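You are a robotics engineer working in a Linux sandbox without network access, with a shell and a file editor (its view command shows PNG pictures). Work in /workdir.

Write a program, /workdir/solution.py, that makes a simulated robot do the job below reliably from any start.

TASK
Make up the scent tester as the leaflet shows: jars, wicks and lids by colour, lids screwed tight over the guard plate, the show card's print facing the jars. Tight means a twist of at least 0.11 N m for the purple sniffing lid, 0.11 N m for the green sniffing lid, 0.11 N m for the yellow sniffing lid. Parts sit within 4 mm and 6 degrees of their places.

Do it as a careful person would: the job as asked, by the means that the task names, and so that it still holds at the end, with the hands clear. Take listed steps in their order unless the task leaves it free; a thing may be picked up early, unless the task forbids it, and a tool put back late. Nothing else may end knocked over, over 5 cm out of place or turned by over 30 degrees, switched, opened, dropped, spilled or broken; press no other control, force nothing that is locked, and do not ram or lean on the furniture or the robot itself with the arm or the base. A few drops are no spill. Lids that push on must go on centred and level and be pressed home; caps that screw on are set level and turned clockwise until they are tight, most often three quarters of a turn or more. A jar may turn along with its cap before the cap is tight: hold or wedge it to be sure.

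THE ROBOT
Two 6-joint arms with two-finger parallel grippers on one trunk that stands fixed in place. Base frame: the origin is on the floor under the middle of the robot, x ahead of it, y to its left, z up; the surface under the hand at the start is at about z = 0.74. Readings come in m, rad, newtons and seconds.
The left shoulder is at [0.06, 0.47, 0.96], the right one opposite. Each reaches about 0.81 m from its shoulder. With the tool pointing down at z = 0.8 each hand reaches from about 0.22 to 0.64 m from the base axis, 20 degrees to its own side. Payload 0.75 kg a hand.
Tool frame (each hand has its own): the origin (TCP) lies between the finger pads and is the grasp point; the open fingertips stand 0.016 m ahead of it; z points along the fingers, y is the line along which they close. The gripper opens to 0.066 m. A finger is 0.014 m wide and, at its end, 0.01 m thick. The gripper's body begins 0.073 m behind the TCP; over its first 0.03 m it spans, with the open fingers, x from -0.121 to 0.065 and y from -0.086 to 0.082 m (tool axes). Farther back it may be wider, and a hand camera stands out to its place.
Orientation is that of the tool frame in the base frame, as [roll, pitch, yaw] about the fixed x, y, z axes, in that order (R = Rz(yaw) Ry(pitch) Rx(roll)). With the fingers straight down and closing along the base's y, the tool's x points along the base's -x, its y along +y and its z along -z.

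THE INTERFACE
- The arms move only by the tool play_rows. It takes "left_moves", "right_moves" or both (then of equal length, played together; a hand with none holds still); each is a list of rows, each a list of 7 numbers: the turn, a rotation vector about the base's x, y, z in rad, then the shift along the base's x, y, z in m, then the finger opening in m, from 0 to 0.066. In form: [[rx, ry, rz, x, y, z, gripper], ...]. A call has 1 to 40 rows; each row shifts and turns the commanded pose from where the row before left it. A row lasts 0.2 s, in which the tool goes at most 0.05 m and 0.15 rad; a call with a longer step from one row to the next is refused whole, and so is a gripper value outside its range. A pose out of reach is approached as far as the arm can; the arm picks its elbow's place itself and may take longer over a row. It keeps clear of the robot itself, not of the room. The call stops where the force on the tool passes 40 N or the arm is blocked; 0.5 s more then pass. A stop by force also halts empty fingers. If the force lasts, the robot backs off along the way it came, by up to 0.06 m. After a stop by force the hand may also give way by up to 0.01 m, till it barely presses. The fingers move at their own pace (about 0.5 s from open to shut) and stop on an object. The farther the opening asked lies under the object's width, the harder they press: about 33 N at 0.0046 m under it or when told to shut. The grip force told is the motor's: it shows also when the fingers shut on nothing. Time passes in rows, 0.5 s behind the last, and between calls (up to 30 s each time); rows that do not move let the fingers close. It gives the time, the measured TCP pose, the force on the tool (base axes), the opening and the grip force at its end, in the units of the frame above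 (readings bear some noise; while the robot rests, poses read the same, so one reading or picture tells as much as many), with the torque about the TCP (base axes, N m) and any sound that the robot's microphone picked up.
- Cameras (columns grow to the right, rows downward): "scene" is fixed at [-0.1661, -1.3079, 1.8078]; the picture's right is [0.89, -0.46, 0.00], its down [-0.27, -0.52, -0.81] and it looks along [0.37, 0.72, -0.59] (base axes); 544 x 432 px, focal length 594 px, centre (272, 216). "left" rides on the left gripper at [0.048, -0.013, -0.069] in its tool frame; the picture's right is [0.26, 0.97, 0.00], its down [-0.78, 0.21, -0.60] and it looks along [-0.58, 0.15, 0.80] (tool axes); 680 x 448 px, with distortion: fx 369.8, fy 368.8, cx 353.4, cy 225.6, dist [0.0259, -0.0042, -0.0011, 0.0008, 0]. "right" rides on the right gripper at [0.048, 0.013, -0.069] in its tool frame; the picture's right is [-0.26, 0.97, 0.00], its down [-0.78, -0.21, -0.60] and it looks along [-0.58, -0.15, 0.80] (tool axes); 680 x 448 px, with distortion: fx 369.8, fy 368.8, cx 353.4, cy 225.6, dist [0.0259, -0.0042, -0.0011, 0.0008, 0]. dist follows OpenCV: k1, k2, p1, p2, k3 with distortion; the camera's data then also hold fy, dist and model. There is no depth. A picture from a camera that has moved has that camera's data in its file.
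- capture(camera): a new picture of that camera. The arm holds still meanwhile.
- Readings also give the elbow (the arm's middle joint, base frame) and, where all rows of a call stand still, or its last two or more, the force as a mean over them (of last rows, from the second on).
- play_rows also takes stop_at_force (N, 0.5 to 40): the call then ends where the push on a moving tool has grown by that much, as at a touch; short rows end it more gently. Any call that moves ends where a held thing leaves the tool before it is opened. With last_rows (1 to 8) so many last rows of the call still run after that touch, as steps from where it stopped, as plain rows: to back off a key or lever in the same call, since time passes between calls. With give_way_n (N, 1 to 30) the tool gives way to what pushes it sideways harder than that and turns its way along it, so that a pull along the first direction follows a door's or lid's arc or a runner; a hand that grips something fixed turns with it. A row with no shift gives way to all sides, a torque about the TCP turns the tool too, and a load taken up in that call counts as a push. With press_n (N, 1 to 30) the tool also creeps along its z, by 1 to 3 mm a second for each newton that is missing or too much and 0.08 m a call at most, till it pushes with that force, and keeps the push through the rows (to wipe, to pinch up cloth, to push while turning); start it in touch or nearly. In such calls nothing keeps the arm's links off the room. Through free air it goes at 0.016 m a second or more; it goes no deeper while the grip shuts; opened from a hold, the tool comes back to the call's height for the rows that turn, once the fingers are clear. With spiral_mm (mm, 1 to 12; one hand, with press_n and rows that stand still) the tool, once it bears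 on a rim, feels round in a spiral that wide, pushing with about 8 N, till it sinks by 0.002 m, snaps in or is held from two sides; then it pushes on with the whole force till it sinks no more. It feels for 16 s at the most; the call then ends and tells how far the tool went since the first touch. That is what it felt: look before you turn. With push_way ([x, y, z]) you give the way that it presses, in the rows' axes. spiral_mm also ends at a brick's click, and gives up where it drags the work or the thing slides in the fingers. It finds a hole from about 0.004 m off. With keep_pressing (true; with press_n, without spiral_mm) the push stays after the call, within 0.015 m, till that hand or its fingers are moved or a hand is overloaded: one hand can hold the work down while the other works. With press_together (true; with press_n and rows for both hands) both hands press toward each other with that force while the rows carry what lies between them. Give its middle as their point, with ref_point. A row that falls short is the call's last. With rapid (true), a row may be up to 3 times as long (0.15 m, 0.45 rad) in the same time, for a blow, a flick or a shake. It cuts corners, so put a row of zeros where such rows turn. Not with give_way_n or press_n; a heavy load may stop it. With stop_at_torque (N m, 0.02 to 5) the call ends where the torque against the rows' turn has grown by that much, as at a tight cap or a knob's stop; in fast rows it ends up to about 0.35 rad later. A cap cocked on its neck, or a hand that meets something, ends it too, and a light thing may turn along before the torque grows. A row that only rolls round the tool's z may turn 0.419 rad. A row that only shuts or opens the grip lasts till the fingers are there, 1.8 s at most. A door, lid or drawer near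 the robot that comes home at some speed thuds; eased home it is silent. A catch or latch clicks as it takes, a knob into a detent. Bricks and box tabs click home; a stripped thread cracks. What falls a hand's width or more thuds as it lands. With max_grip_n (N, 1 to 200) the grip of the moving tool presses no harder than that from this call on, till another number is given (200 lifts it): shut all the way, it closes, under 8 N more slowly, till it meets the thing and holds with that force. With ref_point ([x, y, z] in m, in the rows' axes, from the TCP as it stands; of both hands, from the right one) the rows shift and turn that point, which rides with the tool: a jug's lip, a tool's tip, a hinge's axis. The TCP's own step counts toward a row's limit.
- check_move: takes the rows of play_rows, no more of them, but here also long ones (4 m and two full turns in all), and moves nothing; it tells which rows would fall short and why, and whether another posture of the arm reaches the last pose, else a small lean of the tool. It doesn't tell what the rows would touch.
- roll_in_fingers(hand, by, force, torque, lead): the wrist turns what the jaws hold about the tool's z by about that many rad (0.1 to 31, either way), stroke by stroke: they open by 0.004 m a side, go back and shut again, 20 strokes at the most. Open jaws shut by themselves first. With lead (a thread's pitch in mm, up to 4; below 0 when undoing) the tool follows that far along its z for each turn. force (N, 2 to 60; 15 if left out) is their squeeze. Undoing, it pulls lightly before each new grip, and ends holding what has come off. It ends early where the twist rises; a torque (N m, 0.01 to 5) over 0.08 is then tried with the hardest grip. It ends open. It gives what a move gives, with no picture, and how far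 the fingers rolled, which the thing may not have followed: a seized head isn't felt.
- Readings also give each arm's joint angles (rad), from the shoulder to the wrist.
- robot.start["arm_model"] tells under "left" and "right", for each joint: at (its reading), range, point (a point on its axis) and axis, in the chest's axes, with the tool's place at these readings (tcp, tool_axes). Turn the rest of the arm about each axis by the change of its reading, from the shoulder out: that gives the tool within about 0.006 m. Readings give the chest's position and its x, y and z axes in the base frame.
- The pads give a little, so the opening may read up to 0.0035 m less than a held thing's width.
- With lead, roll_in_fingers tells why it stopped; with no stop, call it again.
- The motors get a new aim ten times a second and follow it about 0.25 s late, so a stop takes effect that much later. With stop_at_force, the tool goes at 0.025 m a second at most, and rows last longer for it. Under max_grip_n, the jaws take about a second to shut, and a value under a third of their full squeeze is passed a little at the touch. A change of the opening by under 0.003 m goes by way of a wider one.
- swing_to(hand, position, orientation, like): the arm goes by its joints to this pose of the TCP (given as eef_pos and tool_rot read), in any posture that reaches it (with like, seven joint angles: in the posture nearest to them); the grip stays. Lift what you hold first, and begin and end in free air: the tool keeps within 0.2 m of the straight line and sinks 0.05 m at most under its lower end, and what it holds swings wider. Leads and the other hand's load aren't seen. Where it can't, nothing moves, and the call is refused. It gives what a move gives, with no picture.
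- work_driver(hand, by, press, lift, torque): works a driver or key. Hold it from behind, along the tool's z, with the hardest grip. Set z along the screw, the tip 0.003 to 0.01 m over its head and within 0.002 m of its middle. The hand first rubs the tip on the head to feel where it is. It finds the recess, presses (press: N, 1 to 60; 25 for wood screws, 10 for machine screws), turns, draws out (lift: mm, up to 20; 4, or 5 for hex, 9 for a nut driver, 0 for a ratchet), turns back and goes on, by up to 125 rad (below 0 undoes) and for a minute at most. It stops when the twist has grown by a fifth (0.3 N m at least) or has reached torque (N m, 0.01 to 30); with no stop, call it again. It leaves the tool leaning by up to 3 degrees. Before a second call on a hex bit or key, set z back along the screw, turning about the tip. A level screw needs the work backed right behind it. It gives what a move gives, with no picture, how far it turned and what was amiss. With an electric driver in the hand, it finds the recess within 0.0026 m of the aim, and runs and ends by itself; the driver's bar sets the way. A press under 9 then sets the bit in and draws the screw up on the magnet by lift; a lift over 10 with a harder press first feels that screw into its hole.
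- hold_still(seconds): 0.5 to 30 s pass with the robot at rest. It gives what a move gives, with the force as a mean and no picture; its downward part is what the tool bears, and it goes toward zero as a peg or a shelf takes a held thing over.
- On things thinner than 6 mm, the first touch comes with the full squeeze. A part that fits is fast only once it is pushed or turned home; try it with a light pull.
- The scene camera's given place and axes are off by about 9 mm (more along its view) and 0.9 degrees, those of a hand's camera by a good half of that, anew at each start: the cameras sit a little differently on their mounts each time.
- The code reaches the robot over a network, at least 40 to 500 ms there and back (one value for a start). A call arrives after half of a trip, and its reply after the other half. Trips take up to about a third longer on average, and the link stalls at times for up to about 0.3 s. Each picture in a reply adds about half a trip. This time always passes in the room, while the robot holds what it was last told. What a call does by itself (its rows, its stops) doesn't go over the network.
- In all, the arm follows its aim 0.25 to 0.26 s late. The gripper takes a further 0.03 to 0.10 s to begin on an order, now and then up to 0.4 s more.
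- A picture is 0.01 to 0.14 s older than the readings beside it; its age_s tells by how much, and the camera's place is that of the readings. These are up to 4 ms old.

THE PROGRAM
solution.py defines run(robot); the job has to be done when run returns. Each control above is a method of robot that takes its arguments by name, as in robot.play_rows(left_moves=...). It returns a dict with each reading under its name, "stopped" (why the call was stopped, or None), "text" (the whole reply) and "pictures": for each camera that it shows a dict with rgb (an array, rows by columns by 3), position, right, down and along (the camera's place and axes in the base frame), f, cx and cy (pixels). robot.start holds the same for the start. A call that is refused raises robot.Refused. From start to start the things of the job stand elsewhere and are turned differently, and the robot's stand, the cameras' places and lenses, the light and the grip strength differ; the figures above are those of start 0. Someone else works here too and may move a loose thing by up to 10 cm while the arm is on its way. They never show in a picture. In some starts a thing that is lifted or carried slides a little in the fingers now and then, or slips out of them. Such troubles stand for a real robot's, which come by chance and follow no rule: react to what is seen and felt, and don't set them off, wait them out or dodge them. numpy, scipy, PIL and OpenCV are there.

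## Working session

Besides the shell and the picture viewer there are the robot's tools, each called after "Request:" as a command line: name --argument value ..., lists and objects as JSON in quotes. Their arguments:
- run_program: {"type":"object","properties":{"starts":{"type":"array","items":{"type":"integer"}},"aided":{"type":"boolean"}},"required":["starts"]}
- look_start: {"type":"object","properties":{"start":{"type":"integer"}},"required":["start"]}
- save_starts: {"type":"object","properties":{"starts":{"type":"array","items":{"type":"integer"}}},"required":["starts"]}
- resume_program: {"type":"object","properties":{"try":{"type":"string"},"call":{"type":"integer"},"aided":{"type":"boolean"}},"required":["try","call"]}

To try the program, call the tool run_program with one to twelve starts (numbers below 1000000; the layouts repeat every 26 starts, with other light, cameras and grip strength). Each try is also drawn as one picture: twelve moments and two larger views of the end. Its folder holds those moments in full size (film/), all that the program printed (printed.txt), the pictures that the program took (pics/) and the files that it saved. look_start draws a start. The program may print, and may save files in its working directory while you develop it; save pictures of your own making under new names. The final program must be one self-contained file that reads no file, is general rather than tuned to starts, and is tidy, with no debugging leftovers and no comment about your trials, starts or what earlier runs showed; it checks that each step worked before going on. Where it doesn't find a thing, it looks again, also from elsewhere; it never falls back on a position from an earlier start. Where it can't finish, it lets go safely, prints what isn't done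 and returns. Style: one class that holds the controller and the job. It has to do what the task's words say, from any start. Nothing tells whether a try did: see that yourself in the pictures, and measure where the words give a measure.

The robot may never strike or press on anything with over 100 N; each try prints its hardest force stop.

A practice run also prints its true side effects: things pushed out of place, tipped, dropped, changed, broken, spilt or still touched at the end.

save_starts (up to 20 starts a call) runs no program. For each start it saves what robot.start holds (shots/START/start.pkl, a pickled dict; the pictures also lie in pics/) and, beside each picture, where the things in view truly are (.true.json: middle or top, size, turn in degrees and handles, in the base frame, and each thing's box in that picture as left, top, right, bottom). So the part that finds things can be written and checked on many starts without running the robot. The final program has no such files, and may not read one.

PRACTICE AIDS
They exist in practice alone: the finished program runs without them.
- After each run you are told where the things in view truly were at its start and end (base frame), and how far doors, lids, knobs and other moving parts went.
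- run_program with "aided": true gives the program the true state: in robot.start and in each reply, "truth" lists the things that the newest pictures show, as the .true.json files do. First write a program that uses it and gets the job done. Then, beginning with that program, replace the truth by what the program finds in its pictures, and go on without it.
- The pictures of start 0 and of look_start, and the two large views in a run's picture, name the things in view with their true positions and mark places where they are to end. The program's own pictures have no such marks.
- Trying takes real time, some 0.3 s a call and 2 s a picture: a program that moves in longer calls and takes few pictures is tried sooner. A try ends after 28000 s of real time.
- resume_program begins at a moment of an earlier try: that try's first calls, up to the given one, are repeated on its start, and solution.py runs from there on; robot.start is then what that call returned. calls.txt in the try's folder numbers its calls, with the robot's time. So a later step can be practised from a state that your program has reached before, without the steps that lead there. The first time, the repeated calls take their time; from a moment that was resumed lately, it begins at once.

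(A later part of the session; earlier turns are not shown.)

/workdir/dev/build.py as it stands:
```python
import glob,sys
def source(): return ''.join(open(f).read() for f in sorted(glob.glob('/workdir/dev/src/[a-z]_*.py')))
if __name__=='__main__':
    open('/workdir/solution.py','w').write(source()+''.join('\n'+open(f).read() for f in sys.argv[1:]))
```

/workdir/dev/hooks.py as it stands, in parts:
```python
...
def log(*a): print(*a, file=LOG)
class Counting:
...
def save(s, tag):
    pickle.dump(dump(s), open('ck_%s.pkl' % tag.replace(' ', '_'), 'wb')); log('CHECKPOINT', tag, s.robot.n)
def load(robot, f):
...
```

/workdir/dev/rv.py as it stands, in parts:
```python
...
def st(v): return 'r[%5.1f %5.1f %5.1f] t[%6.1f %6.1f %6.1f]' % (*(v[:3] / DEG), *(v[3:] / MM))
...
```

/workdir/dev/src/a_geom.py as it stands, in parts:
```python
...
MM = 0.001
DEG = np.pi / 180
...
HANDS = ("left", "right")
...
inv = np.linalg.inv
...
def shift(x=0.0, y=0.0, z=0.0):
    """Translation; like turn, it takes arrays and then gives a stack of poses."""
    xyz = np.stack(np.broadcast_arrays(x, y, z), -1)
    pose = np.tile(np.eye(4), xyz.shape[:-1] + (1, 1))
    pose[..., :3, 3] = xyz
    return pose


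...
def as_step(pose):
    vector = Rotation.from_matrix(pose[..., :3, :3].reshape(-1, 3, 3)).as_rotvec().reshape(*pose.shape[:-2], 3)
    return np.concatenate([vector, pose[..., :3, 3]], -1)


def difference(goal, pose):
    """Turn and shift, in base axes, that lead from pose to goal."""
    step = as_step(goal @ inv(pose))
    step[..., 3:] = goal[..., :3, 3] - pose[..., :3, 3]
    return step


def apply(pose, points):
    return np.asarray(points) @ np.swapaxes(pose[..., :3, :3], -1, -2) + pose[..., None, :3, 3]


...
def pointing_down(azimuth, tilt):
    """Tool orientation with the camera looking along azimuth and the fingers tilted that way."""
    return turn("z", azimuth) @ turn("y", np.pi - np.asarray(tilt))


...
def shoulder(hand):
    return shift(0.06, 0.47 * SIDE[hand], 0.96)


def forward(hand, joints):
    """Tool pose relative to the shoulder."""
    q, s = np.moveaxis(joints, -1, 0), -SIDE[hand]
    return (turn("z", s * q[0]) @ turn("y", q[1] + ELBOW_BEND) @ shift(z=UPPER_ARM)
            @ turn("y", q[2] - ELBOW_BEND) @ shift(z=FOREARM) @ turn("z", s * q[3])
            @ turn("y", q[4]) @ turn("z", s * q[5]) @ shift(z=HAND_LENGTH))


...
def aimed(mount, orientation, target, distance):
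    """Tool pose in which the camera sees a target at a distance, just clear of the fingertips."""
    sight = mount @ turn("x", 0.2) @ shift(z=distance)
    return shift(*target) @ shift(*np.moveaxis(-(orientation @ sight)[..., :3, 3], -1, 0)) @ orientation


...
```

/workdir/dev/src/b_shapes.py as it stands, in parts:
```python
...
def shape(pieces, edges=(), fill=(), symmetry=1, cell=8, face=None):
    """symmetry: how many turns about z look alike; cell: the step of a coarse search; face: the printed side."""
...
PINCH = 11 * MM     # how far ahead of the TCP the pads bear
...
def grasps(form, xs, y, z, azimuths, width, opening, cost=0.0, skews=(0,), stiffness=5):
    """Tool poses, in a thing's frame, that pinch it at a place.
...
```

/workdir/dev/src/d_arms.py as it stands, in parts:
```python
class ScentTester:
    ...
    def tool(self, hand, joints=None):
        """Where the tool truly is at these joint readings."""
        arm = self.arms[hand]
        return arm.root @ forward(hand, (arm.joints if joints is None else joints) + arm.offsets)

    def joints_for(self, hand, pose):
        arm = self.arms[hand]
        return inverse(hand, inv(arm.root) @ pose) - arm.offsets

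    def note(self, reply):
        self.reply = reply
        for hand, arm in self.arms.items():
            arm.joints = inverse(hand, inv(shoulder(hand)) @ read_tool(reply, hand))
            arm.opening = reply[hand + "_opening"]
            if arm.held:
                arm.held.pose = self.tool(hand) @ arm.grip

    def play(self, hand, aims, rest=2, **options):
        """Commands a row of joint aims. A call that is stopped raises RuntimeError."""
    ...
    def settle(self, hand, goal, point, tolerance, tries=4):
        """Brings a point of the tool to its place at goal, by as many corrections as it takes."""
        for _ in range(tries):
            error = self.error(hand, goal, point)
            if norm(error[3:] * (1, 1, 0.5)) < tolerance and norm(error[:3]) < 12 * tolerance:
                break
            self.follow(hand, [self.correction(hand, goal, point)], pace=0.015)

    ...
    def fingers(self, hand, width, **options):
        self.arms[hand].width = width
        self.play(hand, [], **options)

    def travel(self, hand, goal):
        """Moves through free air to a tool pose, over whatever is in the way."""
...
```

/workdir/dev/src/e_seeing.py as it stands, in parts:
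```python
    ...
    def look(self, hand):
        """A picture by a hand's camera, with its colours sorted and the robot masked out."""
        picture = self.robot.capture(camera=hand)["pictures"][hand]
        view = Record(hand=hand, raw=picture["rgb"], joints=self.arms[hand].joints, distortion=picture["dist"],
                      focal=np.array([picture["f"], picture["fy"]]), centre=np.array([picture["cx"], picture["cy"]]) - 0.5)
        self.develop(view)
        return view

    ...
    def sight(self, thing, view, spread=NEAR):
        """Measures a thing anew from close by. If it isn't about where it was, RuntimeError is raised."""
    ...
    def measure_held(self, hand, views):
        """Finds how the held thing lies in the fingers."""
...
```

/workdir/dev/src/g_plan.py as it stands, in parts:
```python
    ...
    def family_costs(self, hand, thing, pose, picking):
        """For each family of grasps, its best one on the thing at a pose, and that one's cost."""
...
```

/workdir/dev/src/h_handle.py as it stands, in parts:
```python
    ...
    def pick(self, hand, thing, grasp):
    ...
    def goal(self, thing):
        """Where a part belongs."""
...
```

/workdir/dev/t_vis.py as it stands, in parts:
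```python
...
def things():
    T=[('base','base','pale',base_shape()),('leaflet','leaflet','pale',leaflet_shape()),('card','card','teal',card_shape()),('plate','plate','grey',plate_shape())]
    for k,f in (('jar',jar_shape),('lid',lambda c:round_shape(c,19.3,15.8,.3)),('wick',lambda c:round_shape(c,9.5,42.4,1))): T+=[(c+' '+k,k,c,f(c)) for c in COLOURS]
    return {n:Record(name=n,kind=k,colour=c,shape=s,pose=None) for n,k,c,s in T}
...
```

```bash
cd /workdir/runs; sed -E 's/ +/ /g' 012_start15/log.txt | cut -c1-200 | grep -v fingers
```

```text
 TRUE [0.379, 0.008, 0.828] -88.0 1 base [0.389, 0.073, 0.754] -91.0
A 368 q6 0.35 lag 2.3 p [ -2.32 2.45 24.05] F [ 8.10 13.50 -2.10] M [ -0.27 0.23 -0.02] op 38.2 g 31.1
 TRUE [0.38, 0.009, 0.829] -111.0 1 base [0.389, 0.073, 0.754] -91.0
A 370 q6 0.75 lag 2.7 p [ -1.58 3.66 24.91] F [ 1.80 1.50 -4.60] M [ 0.09 -0.02 0.06] op 38.2 g 30.9
A 371 q6 1.17 lag -4.7 p [ -2.59 2.74 24.81] F [ 2.50 3.50 -5.10] M [ 0.03 0.00 0.06] op 38.2 g 31.0
 TRUE [0.38, 0.009, 0.83] -157.0 4 base [0.389, 0.073, 0.754] -91.0
A 373 q6 1.58 lag -11.6 p [ -3.90 1.39 25.24] F [ 7.60 14.70 -3.00] M [ -0.35 0.24 0.00] op 38.2 g 31.2
A 374 q6 2.01 lag -16.3 p [ -4.15 3.92 25.96] F [ 7.10 10.40 -3.40] M [ -0.19 0.13 0.01] op 38.2 g 31.2
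 TRUE [0.382, 0.011, 0.831] 158.0 9 base [0.389, 0.073, 0.754] -91.0
A 376 q6 2.43 lag -18.7 p [ -4.84 3.47 26.21] F [ 5.50 8.20 -4.50] M [ 0.08 0.04 0.05] op 38.2 g 31.0
A 377 q6 2.85 lag -10.1 p [ -5.10 1.62 28.58] F [ -2.10 -3.60 -4.40] M [ 0.12 0.00 0.08] op 38.2 g 31.4
 TRUE [0.38, 0.012, 0.833] 113.0 14 base [0.389, 0.073, 0.754] -91.0
back 381 q6 -1.52 lag -1.0 p [-12.80 5.64 59.73] F [ -6.80 -13.10 -1.10] M [ 0.20 -0.12 0.03] op 52.0 g 0.1
grip 382 q6 -1.52 lag 6.8 p [-13.03 6.54 60.33] F [ -4.40 -8.30 -0.50] M [ 0.10 0.04 0.02] op 0.0 g 17.0
 TRUE [0.363, 0.007, 0.82] 111.0 21 base [0.389, 0.073, 0.754] -91.0
B 384 q6 -1.13 lag 14.1 p [ -6.62 3.13 51.89] F [ 8.30 15.90 -1.30] M [ -0.22 0.07 -0.04] op 0.0 g 17.4
B 385 q6 -0.74 lag 8.4 p [ -3.24 1.63 45.01] F [ 7.90 15.00 -1.90] M [ -0.23 0.03 -0.01] op 0.0 g 17.3
 TRUE [0.363, 0.007, 0.82] 111.0 21 base [0.389, 0.073, 0.754] -91.0
B 387 q6 -0.34 lag 7.7 p [ -1.95 0.09 39.12] F [ 4.60 8.60 -1.80] M [ 0.03 0.06 0.01] op 0.0 g 17.6
B 388 q6 0.06 lag 12.0 p [ -1.88 1.30 35.50] F [ 4.10 10.10 3.80] M [ -0.29 0.08 -0.05] op 0.0 g 17.1
 TRUE [0.363, 0.008, 0.82] 111.0 21 base [0.389, 0.073, 0.754] -91.0
B 390 q6 0.47 lag -3.0 p [ -2.98 3.03 36.39] F [ 6.50 10.50 3.60] M [ -0.22 0.19 -0.06] op 0.0 g 17.4
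B 391 q6 0.88 lag -3.9 p [ -2.42 3.65 37.09] F [ 5.50 9.90 -0.30] M [ -0.17 0.07 -0.04] op 0.0 g 16.7
 TRUE [0.362, 0.008, 0.82] 118.0 21 base [0.389, 0.073, 0.754] -91.0
B 393 q6 1.30 lag -18.2 p [ -1.95 3.50 37.47] F [ 5.60 7.80 -1.10] M [ -0.08 0.03 0.03] op 0.0 g 17.3
B 394 q6 1.74 lag -34.2 p [ -0.48 5.32 37.97] F [ 5.60 7.30 1.00] M [ -0.24 0.10 -0.07] op 0.0 g 16.9
 TRUE [0.362, 0.009, 0.82] 120.0 21 base [0.389, 0.073, 0.754] -91.0
B 396 q6 2.18 lag -35.0 p [ 2.08 7.19 34.79] F [ 7.80 8.40 1.20] M [ -0.17 0.08 -0.07] op 0.0 g 17.2
B 397 q6 2.62 lag -33.5 p [ 4.05 8.43 30.43] F [ 2.00 -2.50 3.40] M [ 0.06 -0.12 0.05] op 0.0 g 16.9
 TRUE [0.361, 0.009, 0.819] 124.0 22 base [0.389, 0.073, 0.754] -91.0
back 401 q6 -1.53 lag 1.2 p [ 5.37 19.18 43.13] F [ -1.50 -2.00 0.90] M [ -0.05 0.00 -0.07] op 51.7 g 0.0
grip 402 q6 -1.52 lag -2.1 p [ 4.60 18.27 43.12] F [ -1.30 -2.50 0.90] M [ -0.05 0.04 -0.08] op 0.0 g 16.3
 TRUE [0.357, 0.001, 0.818] 16.0 17 base [0.385, 0.065, 0.754] -92.0
B 404 q6 -1.13 lag 11.3 p [ 1.84 8.13 38.24] F [ 4.20 8.70 -1.40] M [ -0.25 0.02 -0.09] op 0.0 g 15.8
B 405 q6 -0.74 lag 18.0 p [ 0.81 3.00 32.76] F [ 2.10 2.90 2.20] M [ -0.20 0.09 -0.15] op 0.0 g 15.8
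 TRUE [0.357, 0.001, 0.818] 16.0 17 base [0.385, 0.065, 0.754] -92.0
B 407 q6 -0.36 lag 23.3 p [ -0.99 1.95 28.32] F [ 2.00 -0.10 6.10] M [ 0.04 -0.08 0.09] op 0.0 g 16.8
B 408 q6 0.03 lag 12.5 p [ -1.44 5.15 23.47] F [ 5.30 6.70 7.00] M [ -0.19 0.10 -0.11] op 0.0 g 15.4
 TRUE [0.355, 0.001, 0.817] 24.0 19 base [0.385, 0.065, 0.754] -92.0
B 410 q6 0.43 lag 10.1 p [ -2.09 4.60 22.32] F [ 6.90 9.60 4.50] M [ -0.22 0.06 -0.11] op 0.0 g 16.0
B 411 q6 0.85 lag -9.5 p [ -2.98 2.97 20.96] F [ 6.70 9.50 1.90] M [ -0.11 0.10 -0.08] op 0.0 g 16.6
 TRUE [0.354, 0.001, 0.817] 49.0 20 base [0.385, 0.065, 0.754] -92.0
B 413 q6 1.29 lag -41.8 p [ -1.96 2.58 19.36] F [ 5.60 6.00 2.60] M [ -0.25 0.06 -0.14] op 0.0 g 16.5
B 414 q6 1.76 lag -63.0 p [ -0.60 3.36 17.30] F [ 7.50 6.10 6.50] M [ -0.20 -0.01 -0.13] op 0.0 g 16.3
 TRUE [0.353, 0.001, 0.816] 53.0 23 base [0.385, 0.065, 0.754] -92.0
B 416 q6 2.24 lag -68.3 p [ 1.40 4.64 16.86] F [ 7.50 4.30 9.10] M [ -0.24 -0.01 -0.13] op 0.0 g 16.2
B 417 q6 2.73 lag -90.2 p [ 3.80 5.89 16.55] F [ 7.60 2.00 7.20] M [ -0.06 -0.02 -0.04] op 0.0 g 15.5
 TRUE [0.352, 0.002, 0.816] 56.0 24 base [0.385, 0.065, 0.754] -92.0
back 421 q6 -1.64 lag 31.3 p [ -9.86 -10.45 38.38] F [ -3.40 0.30 2.30] M [ 0.29 0.10 0.09] op 51.2 g 0.0
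grip 422 q6 -1.65 lag 34.5 p [ -3.79 -1.76 37.14] F [ -0.80 -0.60 2.10] M [ -0.14 -0.05 -0.13] op 0.2 g 2.5
 TRUE [0.368, -0.022, 0.813] 12.0 0 base [0.377, 0.044, 0.754] -88.0
B 424 q6 -1.31 lag 69.9 p [ 5.01 0.33 28.20] F [ 0.10 1.80 3.20] M [ -0.18 0.02 -0.17] op 0.2 g 2.1
B 425 q6 -1.01 lag 105.7 p [ 6.37 2.69 24.80] F [ -3.10 -5.00 6.30] M [ -0.12 -0.07 -0.02] op 0.2 g 2.2
 TRUE [0.368, -0.022, 0.813] 12.0 0 base [0.377, 0.044, 0.754] -88.0
B 427 q6 -0.70 lag 100.5 p [ 7.45 5.91 23.01] F [ -1.50 -4.00 5.70] M [ -0.14 -0.06 -0.05] op 0.2 g 1.8
B 428 q6 -0.42 lag 123.2 p [ 7.76 9.96 22.78] F [ 0.30 -0.20 4.90] M [ -0.21 -0.01 -0.16] op 0.2 g 2.5
 TRUE [0.368, -0.022, 0.813] 13.0 0 base [0.377, 0.044, 0.754] -88.0
B 430 q6 -0.17 lag 152.5 p [ 7.92 12.24 21.35] F [ 0.40 2.20 3.50] M [ -0.24 -0.03 -0.05] op 0.2 g 1.9
B 431 q6 0.07 lag 167.6 p [ 9.53 13.33 19.55] F [ 1.80 2.00 5.80] M [ -0.20 -0.01 -0.02] op 0.2 g 1.6
 TRUE [0.368, -0.022, 0.813] 16.0 0 base [0.377, 0.044, 0.754] -88.0
B 433 q6 0.34 lag 140.7 p [ 9.27 12.62 17.87] F [ 0.50 -0.80 3.10] M [ 0.18 0.01 0.09] op 0.2 g 2.3
B 434 q6 0.30 lag 445.5 p [ 8.62 11.22 16.97] F [ 2.40 3.60 6.30] M [ -0.26 0.06 0.02] op 0.2 g 2.3
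 TRUE [0.368, -0.022, 0.813] 27.0 0 base [0.377, 0.044, 0.754] -88.0
B 436 q6 0.01 lag 696.2 p [ 7.57 10.53 17.16] F [ 3.60 3.60 6.90] M [ -0.17 0.08 0.03] op 0.2 g 2.3
B 437 q6 2.66 lag -2249.9 p [ 7.80 0.29 14.47] F [ 3.20 6.70 7.20] M [ 0.26 0.09 0.24] op 0.2 g 2.2
 TRUE [0.368, -0.024, 0.813] 31.0 2 base [0.377, 0.044, 0.754] -88.0
back 441 q6 -1.73 lag 62.1 p [ 1.07 -6.99 37.84] F [ 0.90 10.10 0.00] M [ 0.14 -0.05 0.05] op 50.4 g 0.0
grip 442 q6 -1.80 lag 133.7 p [ 9.98 -0.10 33.63] F [ -0.70 0.40 0.30] M [ 0.12 -0.04 0.10] op 0.0 g 12.8
 TRUE [0.365, -0.034, 0.813] 8.0 0 base [0.374, 0.033, 0.754] -89.0
B 444 q6 -1.90 lag 506.5 p [ 14.57 1.83 24.44] F [ -2.60 -6.70 5.00] M [ -0.01 0.01 -0.02] op 0.0 g 12.9
B 445 q6 -1.73 lag 235.5 p [ 15.81 4.97 19.72] F [ -2.10 -6.80 5.80] M [ 0.19 0.03 0.05] op 0.0 g 12.4
 TRUE [0.365, -0.034, 0.813] 8.0 0 base [0.374, 0.033, 0.754] -89.0
B 447 q6 -1.29 lag -30.8 p [ 15.94 8.69 17.56] F [ -2.60 -3.30 4.70] M [ -0.01 0.01 -0.02] op 0.0 g 13.1
B 448 q6 -0.90 lag 13.0 p [ 16.94 11.97 15.87] F [ -1.60 -3.70 5.70] M [ -0.07 0.01 -0.10] op 0.0 g 12.7
 TRUE [0.365, -0.034, 0.813] 7.0 0 base [0.374, 0.033, 0.754] -89.0
B 450 q6 -0.44 lag -50.3 p [ 17.26 13.66 13.62] F [ -1.00 -5.60 6.30] M [ 0.19 0.13 0.16] op 0.0 g 12.3
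B 451 q6 -0.06 lag 24.7 p [ 17.38 16.11 11.54] F [ -1.30 -8.40 6.00] M [ 0.10 0.09 0.20] op 0.0 g 12.7
 TRUE [0.365, -0.033, 0.813] 8.0 1 base [0.374, 0.033, 0.754] -89.0
back 455 q6 -1.29 lag -61.8 p [ 27.21 33.58 28.27] F [ -1.00 0.50 0.20] M [ -0.16 -0.09 -0.11] op 51.9 g 0.0
grip 456 q6 -1.25 lag -99.9 p [ 27.32 33.98 28.26] F [ -1.10 0.90 0.80] M [ -0.12 -0.09 -0.18] op 0.0 g 24.3
 TRUE [0.362, -0.035, 0.813] -23.0 0 base [0.372, 0.031, 0.754] -91.0
B 458 q6 -0.84 lag -1.9 p [ 15.44 21.04 25.01] F [ -2.20 -6.20 5.10] M [ 0.13 0.16 0.13] op 0.0 g 24.2
B 459 q6 -0.40 lag -31.3 p [ 9.74 14.02 21.77] F [ -1.90 -4.80 3.40] M [ 0.07 0.09 0.22] op 0.0 g 24.5
 TRUE [0.362, -0.035, 0.813] -23.0 0 base [0.372, 0.031, 0.754] -91.0
B 461 q6 -0.08 lag 76.9 p [ 8.09 8.98 17.79] F [ -3.10 -6.70 4.30] M [ 0.08 0.09 0.13] op 0.0 g 24.6
B 462 q6 0.26 lag 70.7 p [ 5.76 7.50 15.79] F [ -2.20 -5.30 4.60] M [ 0.10 0.13 0.13] op 0.0 g 24.4
 TRUE [0.362, -0.035, 0.813] -23.0 0 base [0.372, 0.031, 0.754] -91.0
B 464 q6 0.57 lag 98.4 p [ 5.70 5.91 12.58] F [ -3.00 -6.30 3.50] M [ 0.03 0.02 0.07] op 0.0 g 24.3
B 465 q6 0.89 lag 80.1 p [ 4.20 6.77 11.63] F [ -1.70 -4.20 3.60] M [ 0.01 0.06 -0.06] op 0.0 g 24.5
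 TRUE [0.362, -0.035, 0.813] -23.0 0 base [0.372, 0.031, 0.754] -91.0
```

```bash
cd /workdir/dev; python3 - <<'E'
from rv import *
for run,ps in (('011_start15',(2,4,7,10)),('012_start15',range(1,16))):
  for p in ps:
    d=pickle.load(open('/workdir/runs/%s/v/%03d.pkl'%(run,p),'rb')); a=d['arms']['right']
    A,J=forward('right',a['aim']),forward('right',a['joints'])
    print(d['n'],'q',a['joints'],'sag',(a['sag']*1e3).round(),'J-A',st(difference(J,A)),'tool',as_step(inv(A)@J)[:3]/DEG)
E
grep -n "" /workdir/runs/012_start15/calls.txt | sed -n '366,383p' | cut -c1-60 | tr '\n' ';'
```

```text
324 q [  0.74   0.55   1.69  -0.05   0.94  -0.09] sag [ -5.00  -1.00  -3.00  21.00  17.00 -20.00] J-A r[  0.4   1.4  -0.5] t[  -4.1   -2.1    5.7] tool [ -1.29   0.61   0.38]
337 q [  1.00   0.95   0.75  -0.06   1.46  -0.03] sag [ -5.00   1.00   9.00  23.00   9.00  -8.00] J-A r[  0.8   0.9  -0.3] t[  -2.9    0.7    9.4] tool [ -1.20  -0.18   0.26]
355 q [  1.00   0.96   0.79  -0.06   1.41  -0.05] sag [ -4.00  11.00  29.00  21.00  -1.00  -8.00] J-A r[ -2.2   2.8   0.0] t[  -7.2   -8.6  -23.5] tool [ -1.40   3.31  -0.24]
365 q [  1.00   0.94   0.83  -0.06   1.35  -0.06] sag [ -4.00  17.00  24.00  21.00   2.00  -8.00] J-A r[ -0.3   1.8   0.1] t[  -3.7   -4.9   -2.2] tool [ -1.43   1.07  -0.20]
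367 q [  1.00   0.93   0.83  -0.06   1.36  -0.05] sag [ -4.00  17.00  24.00  21.00   2.00  -8.00] J-A r[  0.2   1.0  -0.0] t[  -2.9   -3.1    7.2] tool [ -1.03   0.29   0.03]
369 q [  1.00   0.91   0.86  -0.07   1.33   0.35] sag [ -4.00  17.00  24.00  21.00   2.00  -8.00] J-A r[ -1.7   2.1   0.2] t[  -5.1   -6.3  -21.4] tool [  0.06   2.68  -0.36]
372 q [  1.01   0.87   0.94  -0.10   1.25   1.17] sag [ -4.00  17.00  24.00  21.00   2.00  -8.00] J-A r[ -2.0   1.3   0.2] t[  -4.7   -6.9  -23.0] tool [  2.13   1.03  -0.48]
375 q [  1.03   0.85   0.98  -0.17   1.20   2.01] sag [ -4.00  17.00  24.00  21.00   2.00  -8.00] J-A r[ -2.9   0.7   0.1] t[  -4.4   -5.2  -22.5] tool [  2.24  -1.84  -0.64]
378 q [  1.07   0.85   0.99  -0.25   1.21   2.85] sag [ -4.00  17.00  24.00  21.00   2.00  -8.00] J-A r[ -3.8   1.0   0.2] t[  -5.9   -5.8  -21.2] tool [  0.49  -3.75  -1.15]
383 q [  1.08   0.85   0.88  -0.29   1.30  -1.52] sag [ -4.00  17.00 -17.00  20.00  39.00 -19.00] J-A r[ -1.7   1.7   0.0] t[  -2.1   -2.6    0.5] tool [ -2.25  -0.78  -0.58]
386 q [  1.07   0.82   0.98  -0.28   1.24  -0.74] sag [ -4.00  17.00 -17.00  20.00  39.00 -19.00] J-A r[ -2.7   2.8   0.2] t[  -4.0   -4.9  -19.7] tool [ -3.44   1.53  -1.08]
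389 q [  1.07   0.80   1.06  -0.28   1.15   0.06] sag [ -4.00  17.00 -17.00  20.00  39.00 -19.00] J-A r[ -0.8   1.7   0.9] t[  -2.7   -2.8   -8.3] tool [ -1.31   1.24  -1.08]
392 q [  1.07   0.74   1.17  -0.30   1.01   0.88] sag [ -4.00  17.00 -17.00  20.00  39.00 -19.00] J-A r[ -0.9   0.9   0.5] t[  -0.4   -5.1  -12.4] tool [  0.33   1.14  -0.66]
395 q [  1.08   0.70   1.28  -0.38   0.89   1.74] sag [ -4.00  17.00 -17.00  20.00  39.00 -19.00] J-A r[ -1.5  -0.3  -0.4] t[   2.3   -6.2  -11.0] tool [  1.22  -0.93  -0.25]
398 q [  1.09   0.68   1.36  -0.50   0.81   2.62] sag [ -4.00  17.00 -17.00  20.00  39.00 -19.00] J-A r[ -1.1  -1.3  -0.7] t[   6.6   -5.4    4.0] tool [ -0.82  -1.58  -0.08]
403 q [  1.09   0.67   1.36  -0.54   0.80  -1.52] sag [ -3.00  14.00 -23.00  38.00  47.00 -40.00] J-A r[ -1.6   1.4  -0.5] t[  -2.2   -3.2    0.6] tool [ -1.99  -1.02  -0.16]
406 q [  1.11   0.67   1.39  -0.54   0.77  -0.74] sag [ -3.00  14.00 -23.00  38.00  47.00 -40.00] J-A r[ -1.0   1.4   0.0] t[   0.6   -2.2    4.2] tool [ -1.70  -0.11  -0.26]
409 q [  1.10   0.66   1.44  -0.55   0.67   0.03] sag [ -3.00  14.00 -23.00  38.00  47.00 -40.00] J-A r[  0.2   0.5   0.5] t[   6.0   -1.1    5.8] tool [ -0.61  -0.30  -0.26]
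412 q [  1.09   0.64   1.53  -0.59   0.53   0.85] sag [ -3.00  14.00 -23.00  38.00  47.00 -40.00] J-A r[ -0.2   0.6   0.1] t[   3.0   -2.7   -3.5] tool [ -0.32   0.61  -0.01]
366:366 623.9 s play_rows;367:367 624.0 s capture;368:368 625.9 s play_rows;369:369 626.0 s capture;370:370 628.0 s play_rows;371:371 629.8 s play_rows;372:372 629.9 s capture;373:373 631.8 s play_rows;374:374 633.7 s play_rows;375:375 633.8 s capture;376:376 635.7 s play_rows;377:377 637.5 s play_rows;378:378 637.7 s capture;379:379 638.8 s play_rows;380:380 639.8 s play_rows;381:381 647.4 s play_rows;382:382 652.3 s play_rows;383:383 652.4 s capture;
```

```bash
cd /workdir/dev; cat > e9.py <<'E'
def run(robot):
    robot = Counting(robot)
    def line(tag, r): print(tag, r['clock'], r['right_eef_pos'], r['right_tool_rot'], r['right_force'], r['right_joint angles'])
    print([k for k in robot.start]); print(robot.truth['yellow sniffing lid']['centre'])
    c = pickle.load(open('/workdir/runs/011_start15/ck_lidon.pkl', 'rb')); print((shoulder('right') @ forward('right', c['arms']['right']['joints']))[:3, 3] * 1000)
    line('hold', robot.hold_still(seconds=0.5))
    line('right0', robot.play_rows(right_moves=[[0] * 7]))
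    line('left0', robot.play_rows(left_moves=[[0] * 6 + [.065]]))
    line('right0', robot.play_rows(right_moves=[[0] * 7]))
    line('hold', robot.hold_still(seconds=5))
E
python3 build.py hooks.py e9.py
```

```text
(no output)
```

Request:
resume_program --try "011_start15" --call 365 --aided true

```text
start 15: the program ran to its end; ended at 632 s after 5 calls; force stops 0; side effects: scent lid yellow is still touched; scent lid yellow does not stay where it was left; scent jar yellow does not stay where it was left; scent wick yellow does not stay where it was left; picture: runs/013_start15/film.png
truly, at the start (base frame, m): tester base middle [0.389, 0.073, 0.754], turned -91.0 degrees; purple scent jar middle [0.614, 0.212, 0.77], turned -110.0 degrees; purple scent wick middle [0.632, 0.295, 0.762], turned 73.0 degrees; green scent jar middle [0.421, 0.279, 0.77], turned -178.0 degrees; green scent wick middle [0.723, 0.284, 0.762], turned 109.0 degrees; yellow scent jar middle [0.507, 0.206, 0.77], turned -130.0 degrees; yellow scent wick middle [0.477, 0.325, 0.762], turned -105.0 degrees; guard plate middle [0.604, 0.071, 0.747], turned 108.0 degrees; teal show card middle [0.577, -0.214, 0.801], turned -92.0 degrees; purple sniffing lid middle [0.483, -0.206, 0.748], turned 108.0 degrees; green sniffing lid middle [0.511, -0.045, 0.748], turned 82.0 degrees; yellow sniffing lid middle [0.391, -0.178, 0.748], turned -103.0 degrees; small left-foot grey bear slipper middle [0.387, 0.511, 0.773], turned -88.0 degrees; purple size ticket middle [0.541, 0.505, 0.767], turned -90.0 degrees; grey size ticket middle [0.577, 0.505, 0.767], turned -90.0 degrees; pink size ticket middle [0.613, 0.505, 0.767], turned -90.0 degrees
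truly, at the end (base frame, m): tester base middle [0.389, 0.073, 0.754], turned -91.0 degrees; purple scent jar middle [0.381, 0.138, 0.782], turned -91.0 degrees; green scent jar middle [0.38, 0.072, 0.782], turned 89.0 degrees; green scent wick middle [0.38, 0.072, 0.788], turned 16.0 degrees; yellow scent jar middle [0.378, 0.008, 0.792], turned 179.0 degrees; guard plate middle [0.38, 0.073, 0.798], turned 88.0 degrees; teal show card middle [0.577, -0.214, 0.801], turned -92.0 degrees; purple sniffing lid middle [0.483, -0.206, 0.748], turned 108.0 degrees; green sniffing lid middle [0.511, -0.045, 0.748], turned 82.0 degrees; yellow sniffing lid middle [0.378, 0.009, 0.824], turned -88.0 degrees; card holder middle [0.578, -0.214, 0.752], turned -92.0 degrees; small left-foot grey bear slipper middle [0.387, 0.511, 0.773], turned -88.0 degrees; small right-foot purple rabbit slipper middle [0.388, 0.608, 0.768], turned 85.0 degrees; tester leaflet middle [0.785, -0.046, 0.873], turned -91.0 degrees; purple size ticket middle [0.541, 0.505, 0.767], turned -90.0 degrees; grey size ticket middle [0.577, 0.505, 0.767], turned -90.0 degrees
['stopped', 'text', 'clock', 'left_eef_pos', 'left_tool_rot', 'left_force', 'left_moment', 'left_opening', 'left_finger_force', 'left_joint angles', 'left_elbow', 'right_eef_pos', 'right_tool_rot', 'right_force', 'right_moment', 'right_opening', 'right_finger_force', 'right_joint angles', 'right_elbow', 'chest position', 'chest axes', 'taken', 'truth', 'pictures', 'arm_model']
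[0.379, 0.008, 0.828]
[380.70   5.60 825.90]
hold 623.5 [0.3814, 0.0075, 0.8354] [-3.079, 0.019, -2.077] [-0.4, 0.1, 10.0] [0.998, 0.93, 0.0, 0.831, -0.063, 1.358, -0.054]
right0 624.3 [0.3814, 0.0075, 0.8354] [-3.079, 0.019, -2.077] [-0.3, -0.5, 9.9] [1.0, 0.93, 0.0, 0.831, -0.063, 1.358, -0.052]
left0 625.2 [0.3814, 0.0075, 0.8354] [-3.079, 0.019, -2.077] [-1.4, -0.6, 9.7] [1.0, 0.93, 0.0, 0.833, -0.063, 1.358, -0.052]
right0 626.0 [0.3813, 0.0075, 0.8353] [-3.079, 0.019, -2.077] [-1.8, -0.9, 10.1] [1.0, 0.93, 0.0, 0.833, -0.063, 1.358, -0.052]
hold 631.6 [0.3809, 0.0075, 0.8318] [-3.079, 0.019, -2.077] [-1.1, -2.1, 0.6] [1.0, 0.935, 0.0, 0.834, -0.063, 1.351, -0.051]
```

```bash
cd /workdir/dev; cat > e9.py <<'E'
def run(robot):
    robot = Counting(robot); s = load(robot, '011_start15/ck_lidabove.pkl')
    try:
        h = 'right'; arm = s.arms[h]; th = arm.held; axis = s.goal(th); TR = robot.truth
        def line(tag):
            r = s.reply; T = s.tool(h); p = apply(inv(axis), apply(T, [(0, 0, PINCH)]))[0] / MM
            s.look('left'); t = TR['yellow sniffing lid']; b = TR['tester base']; j = TR['yellow scent jar']
            log('%s %d q6 %.2f lag %.0f p %s F %s Mz %.2f op %.1f g %.1f' % (tag, robot.n, arm.joints[5], (arm.aim[5] - arm.joints[5] + arm.sag[5]) * 1e3, p, np.array(r[h + '_force']), r[h + '_moment'][2], arm.opening / MM, r[h + '_finger_force']), '| lid', t['centre'], t['yaw'], t['tilt'], 'jar', j['centre'][2], j['yaw'], 'base', b['centre'][:2], b['yaw'])
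        line('start')
        s.travel('left', aimed(s.arms['left'].mount, pointing_down(-2.2, 0.25), axis[:3, 3], 0.26))
        line('obs')
        G = s.tool(h); arm.sag = np.array([-5, 3, 10, 22, 9, -10]) * 1e-3
        def go(down, q6, pace=.06):
            q = s.joints_for(h, shift(z=-down) @ G); q[5] = q6
            a = q - arm.sag + (0, .02, 0, 0, 0, 0); n = int(abs(a - arm.aim).max() / .3) + 1
            s.play(h, [arm.aim + (a - arm.aim) * (k + 1) / n for k in range(n)])
        q6 = arm.joints[5]
        for d in (0, 3, 6, 9, 12, 15):
            go(d * MM, q6); line('down%d' % d)
        for k in range(7):
            q6 += .4; go(.016, q6); line('A')
        for rep, grip in enumerate((8, 8, 8, 15, 30)):
            z = G[2, 3] - s.tool(h)[2, 3]; arm.held = None
            q = s.joints_for(h, shift(z=-z) @ G); q[5] = q6; s.play(h, [q - arm.sag]); s.fingers(h, .052)
            for q6 in np.arange(q6, -1.6, -.3): q[5] = q6; s.play(h, [q - arm.sag], rest=0) if False else None
            a = q - arm.sag; n = 16; s.play(h, [arm.aim + (a - arm.aim) * (k + 1) / n for k in range(n)]); line('back')
            s.fingers(h, 0.0, max_grip_n=grip, rest=6); line('grip')
            for k in range(7 if rep < 3 else 4):
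                q6 += .6 if rep < 3 else .3; go(z + .002, q6); line('B')
    except Exception: log(traceback.format_exc()); print(traceback.format_exc()[-300:])
    print(robot.n, robot.pics, robot.clock)
E
python3 build.py hooks.py e9.py
```

```text
(no output)
```

Request:
resume_program --try "011_start15" --call 361 --aided true

```text
start 15: the program ran to its end; ended at 636 s after 17 calls; force stops 0; side effects: scent lid yellow is still touched; picture: runs/014_start15/film.png
truly, at the start (base frame, m): tester base middle [0.389, 0.073, 0.754], turned -91.0 degrees; purple scent jar middle [0.614, 0.212, 0.77], turned -110.0 degrees; purple scent wick middle [0.632, 0.295, 0.762], turned 73.0 degrees; green scent jar middle [0.421, 0.279, 0.77], turned -178.0 degrees; green scent wick middle [0.723, 0.284, 0.762], turned 109.0 degrees; yellow scent jar middle [0.507, 0.206, 0.77], turned -130.0 degrees; yellow scent wick middle [0.477, 0.325, 0.762], turned -105.0 degrees; guard plate middle [0.604, 0.071, 0.747], turned 108.0 degrees; teal show card middle [0.577, -0.214, 0.801], turned -92.0 degrees; purple sniffing lid middle [0.483, -0.206, 0.748], turned 108.0 degrees; green sniffing lid middle [0.511, -0.045, 0.748], turned 82.0 degrees; yellow sniffing lid middle [0.391, -0.178, 0.748], turned -103.0 degrees; small left-foot grey bear slipper middle [0.387, 0.511, 0.773], turned -88.0 degrees; purple size ticket middle [0.541, 0.505, 0.767], turned -90.0 degrees; grey size ticket middle [0.577, 0.505, 0.767], turned -90.0 degrees; pink size ticket middle [0.613, 0.505, 0.767], turned -90.0 degrees
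truly, at the end (base frame, m): tester base middle [0.389, 0.073, 0.754], turned -91.0 degrees; green scent jar middle [0.38, 0.072, 0.782], turned 89.0 degrees; green scent wick middle [0.38, 0.072, 0.788], turned 16.0 degrees; yellow scent jar middle [0.377, 0.008, 0.784], turned 179.0 degrees; guard plate middle [0.379, 0.074, 0.793], turned 88.0 degrees; teal show card middle [0.577, -0.214, 0.801], turned -92.0 degrees; purple sniffing lid middle [0.483, -0.206, 0.748], turned 108.0 degrees; green sniffing lid middle [0.511, -0.045, 0.748], turned 82.0 degrees; yellow sniffing lid middle [0.377, 0.01, 0.816], turned -100.0 degrees; card holder middle [0.578, -0.214, 0.752], turned -92.0 degrees; tester leaflet middle [0.785, -0.046, 0.873], turned -91.0 degrees
^^^^^^^^^^^^^^^^^^^^
  File "solution.py", line 546, in play
    raise RuntimeError(f"the {hand} arm was stopped: {self.reply['stopped']}")
RuntimeError: the right arm was stopped: stopped in row 6 (right hand): the arm was blocked (hand on the other arm); the commanded pose is now the measured one

378 8 635.6
```

```bash
cd /workdir/runs; sed -E 's/ +/ /g' 014_start15/log.txt | cut -c1-200 | grep -v fingers | sed -E 's/, / /g; s/0\.([0-9]{3})/\1/g'
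```

```text
start 363 q6 -0.05 lag -0 p [ -0.69 0.90 23.97] F [ -1.20 -2.90 -4.70] Mz 0.02 op 38.2 g 31.1 | lid [378 007 829] -88.0 1 jar 796 179.0 base [389 073] -91.0
 364 p1 624.9 travel left r[ -0.5 -1.6 0.2] t[ -2.4 5.2 -14.1] q[ 0.69 0.66 0.92 0.30 1.61 -1.48]
obs 365 q6 -0.05 lag -0 p [ -1.11 1.33 25.99] F [ -0.30 -1.10 -3.50] Mz -0.01 op 38.2 g 30.8 | lid [379 008 831] -88.0 1 jar 798 179.0 base [389 073] -91.0
down0 367 q6 -0.05 lag 1 p [ 0.02 -0.06 19.34] F [ 4.10 5.20 1.40] Mz -0.01 op 38.2 g 31.1 | lid [378 006 824] -88.0 1 jar 791 179.0 base [389 073] -91.0
down3 369 q6 -0.05 lag 0 p [ 0.29 -0.03 17.75] F [ 2.40 3.60 1.50] Mz 0.03 op 38.2 g 31.1 | lid [378 006 822] -88.0 1 jar 789 179.0 base [389 073] -91.0
down6 371 q6 -0.05 lag 2 p [ 0.06 -0.11 16.36] F [ 1.60 3.70 2.40] Mz 0.02 op 38.2 g 31.3 | lid [378 007 821] -88.0 1 jar 788 179.0 base [389 073] -91.0
down9 373 q6 -0.06 lag 2 p [ -0.02 -0.58 12.75] F [ -8.00 -13.10 -0.10] Mz 0.03 op 38.2 g 30.7 | lid [377 006 817] -88.0 1 jar 785 179.0 base [389 073] -91.0
down12 375 q6 -0.05 lag 2 p [ -0.02 -0.78 12.35] F [ -1.00 0.30 2.00] Mz -0.04 op 38.2 g 30.4 | lid [377 006 817] -88.0 0 jar 784 179.0 base [389 073] -91.0
down15 377 q6 -0.05 lag 2 p [ 0.16 -0.58 10.76] F [ -4.00 -6.00 4.10] Mz 0.00 op 38.2 g 30.5 | lid [377 006 815] -88.0 0 jar 783 179.0 base [389 073] -91.0
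 STOP 378 stopped in row 6 (right hand): the arm was blocked (hand on the other arm); the commanded pose is now the measured one
Traceback (most recent call last):
 File "solution.py" line 1273 in run
 q6 += .4; go(.016 q6); line('A')
 ~~^^^^^^^^^^
 File "solution.py" line 1268 in go
 s.play(h [arm.aim + (a - arm.aim) * (k + 1) / n for k in range(n)])
 ~~~~~~^^^^^^^^^^^^^^^^^^^^^^^^^^^^^^^^^^^^^^^^^^^^^^^^^^^^^^^^^^^^^^
 File "solution.py" line 546 in play
 raise RuntimeError(f"the {hand} arm was stopped: {self.reply['stopped']}")
RuntimeError: the right arm was stopped: stopped in row 6 (right hand): the arm was blocked (hand on the other arm); the commanded pose is now the measured one
```

```bash
cd /workdir/dev; cat > e9.py <<'E'
def run(robot):
    robot = Counting(robot); s = load(robot, '011_start15/ck_plate.pkl')
    try:
        h = 'right'; arm = s.arms[h]; th = s.things['yellow lid']; TR = robot.truth
        for hand in HANDS:
            a = s.arms[hand]; r = s.reply; a0 = a.joints
            r = robot.swing_to(hand=hand, position=r[hand + '_eef_pos'], orientation=r[hand + '_tool_rot'], like=r[hand + '_joint angles']); s.note(r)
            log('swing', r['clock'], r['stopped'], (a.joints - a0) * 1e3); a.aim = a0; a.doubt = 10
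        idx, cost = s.family_costs(h, th, th.pose, True)
        s.pick(h, th, idx[abs(th.grasps.pick[idx][:, 2, 2]).argmax()])
        axis = s.goal(th)
        s.travel('left', aimed(s.arms['left'].mount, pointing_down(-1.7, 0.4), axis[:3, 3], 0.33))
        homes = axis @ th.shape.alike @ inv(arm.grip); spin = th.shape.alike[abs(s.joints_for(h, homes)[:, 5] + 1.4).argmin()]
        s.travel(h, shift(z=0.035) @ axis @ spin @ inv(arm.grip))
        for k in range(2):
            v = s.look(h); s.measure_held(h, [v]); s.sight(s.things['base'], v); axis = s.goal(th)
            G = axis @ spin @ inv(arm.grip); s.settle(h, shift(z=.020) @ G, arm.grip[:3, 3], .6 * MM, 4); log('sag', arm.sag * 1e3)
        def line(tag):
            r = s.reply; T = s.tool(h); p = apply(inv(axis), apply(T, [(0, 0, PINCH)]))[0] / MM
            s.look('left'); t = TR['yellow sniffing lid']; b = TR['tester base']; j = TR['yellow scent jar']
            log('%s %d q6 %.2f lag %.0f p %s F %s Mz %.2f op %.1f g %.1f' % (tag, robot.n, arm.joints[5], (arm.aim[5] - arm.joints[5] + arm.sag[5]) * 1e3, p, np.array(r[h + '_force']), r[h + '_moment'][2], arm.opening / MM, r[h + '_finger_force']), '| lid', t['centre'], t['yaw'], t['tilt'], 'jar', j['centre'][2], j['yaw'], 'base', b['centre'][:2], b['yaw'])
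        line('start'); save(s, 'lidabove')
        def go(z, q6, lead=.02):
            q = s.joints_for(h, shift(z=z) @ G); q[5] = q6
            a = q - arm.sag + (0, lead, 0, 0, 0, 0); n = int(abs(a - arm.aim).max() / .14) + 1
            s.play(h, [arm.aim + (a - arm.aim) * (k + 1) / n for k in range(n)])
        q6 = arm.joints[5]
        for d in (15, 12, 9, 6, 3, 0, -3):
            go(d * MM, q6); line('z%d' % d)
        save(s, 'lidon')
        for k in range(7):
            q6 += .45; go(-.003, q6); line('A')
        for rep, grip in enumerate((8, 8, 15, 30)):
            z = s.tool(h)[2, 3] - G[2, 3]; arm.held = None
            go(z, q6, 0); s.fingers(h, .052); q6 = -1.4; go(z, q6, 0); line('back')
            s.fingers(h, 0.0, max_grip_n=grip, rest=6); line('grip')
            for k in range(7 if rep < 2 else 4):
                q6 += .45 if rep < 2 else .2; go(z - .001, q6, .015); line('B')
    except Exception: log(traceback.format_exc()); print(traceback.format_exc()[-300:])
    print(robot.n, robot.pics, robot.clock)
E
python3 build.py hooks.py e9.py
```

```text
(no output)
```

Request:
resume_program --try "011_start15" --call 321 --aided true

```text
start 15: the program ran to its end; ended at 715 s after 123 calls; force stops 0; side effects: scent lid yellow is still touched; picture: runs/015_start15/film.png
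truly, at the start (base frame, m): tester base middle [0.389, 0.073, 0.754], turned -91.0 degrees; purple scent jar middle [0.614, 0.212, 0.77], turned -110.0 degrees; purple scent wick middle [0.632, 0.295, 0.762], turned 73.0 degrees; green scent jar middle [0.421, 0.279, 0.77], turned -178.0 degrees; green scent wick middle [0.723, 0.284, 0.762], turned 109.0 degrees; yellow scent jar middle [0.507, 0.206, 0.77], turned -130.0 degrees; yellow scent wick middle [0.477, 0.325, 0.762], turned -105.0 degrees; guard plate middle [0.604, 0.071, 0.747], turned 108.0 degrees; teal show card middle [0.577, -0.214, 0.801], turned -92.0 degrees; purple sniffing lid middle [0.483, -0.206, 0.748], turned 108.0 degrees; green sniffing lid middle [0.511, -0.045, 0.748], turned 82.0 degrees; yellow sniffing lid middle [0.391, -0.178, 0.748], turned -103.0 degrees; small left-foot grey bear slipper middle [0.387, 0.511, 0.773], turned -88.0 degrees; purple size ticket middle [0.541, 0.505, 0.767], turned -90.0 degrees; grey size ticket middle [0.577, 0.505, 0.767], turned -90.0 degrees; pink size ticket middle [0.613, 0.505, 0.767], turned -90.0 degrees
truly, at the end (base frame, m): tester base middle [0.389, 0.073, 0.754], turned -91.0 degrees; purple scent jar middle [0.381, 0.139, 0.782], turned -92.0 degrees; purple scent wick middle [0.382, 0.14, 0.788], turned 59.0 degrees; green scent jar middle [0.38, 0.072, 0.782], turned 89.0 degrees; green scent wick middle [0.38, 0.072, 0.788], turned 16.0 degrees; yellow scent jar middle [0.377, 0.007, 0.783], turned 177.0 degrees; guard plate middle [0.379, 0.073, 0.793], turned 88.0 degrees; teal show card middle [0.577, -0.214, 0.801], turned -92.0 degrees; purple sniffing lid middle [0.483, -0.206, 0.748], turned 108.0 degrees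; green sniffing lid middle [0.511, -0.045, 0.748], turned 82.0 degrees; yellow sniffing lid middle [0.377, 0.007, 0.811], turned 78.0 degrees; card holder middle [0.578, -0.214, 0.752], turned -92.0 degrees; small left-foot grey bear slipper middle [0.387, 0.511, 0.773], turned -88.0 degrees; tester leaflet middle [0.785, -0.046, 0.873], turned -91.0 degrees; purple size ticket middle [0.541, 0.505, 0.767], turned -90.0 degrees; grey size ticket middle [0.577, 0.505, 0.767], turned -90.0 degrees
444 49 715.2
```

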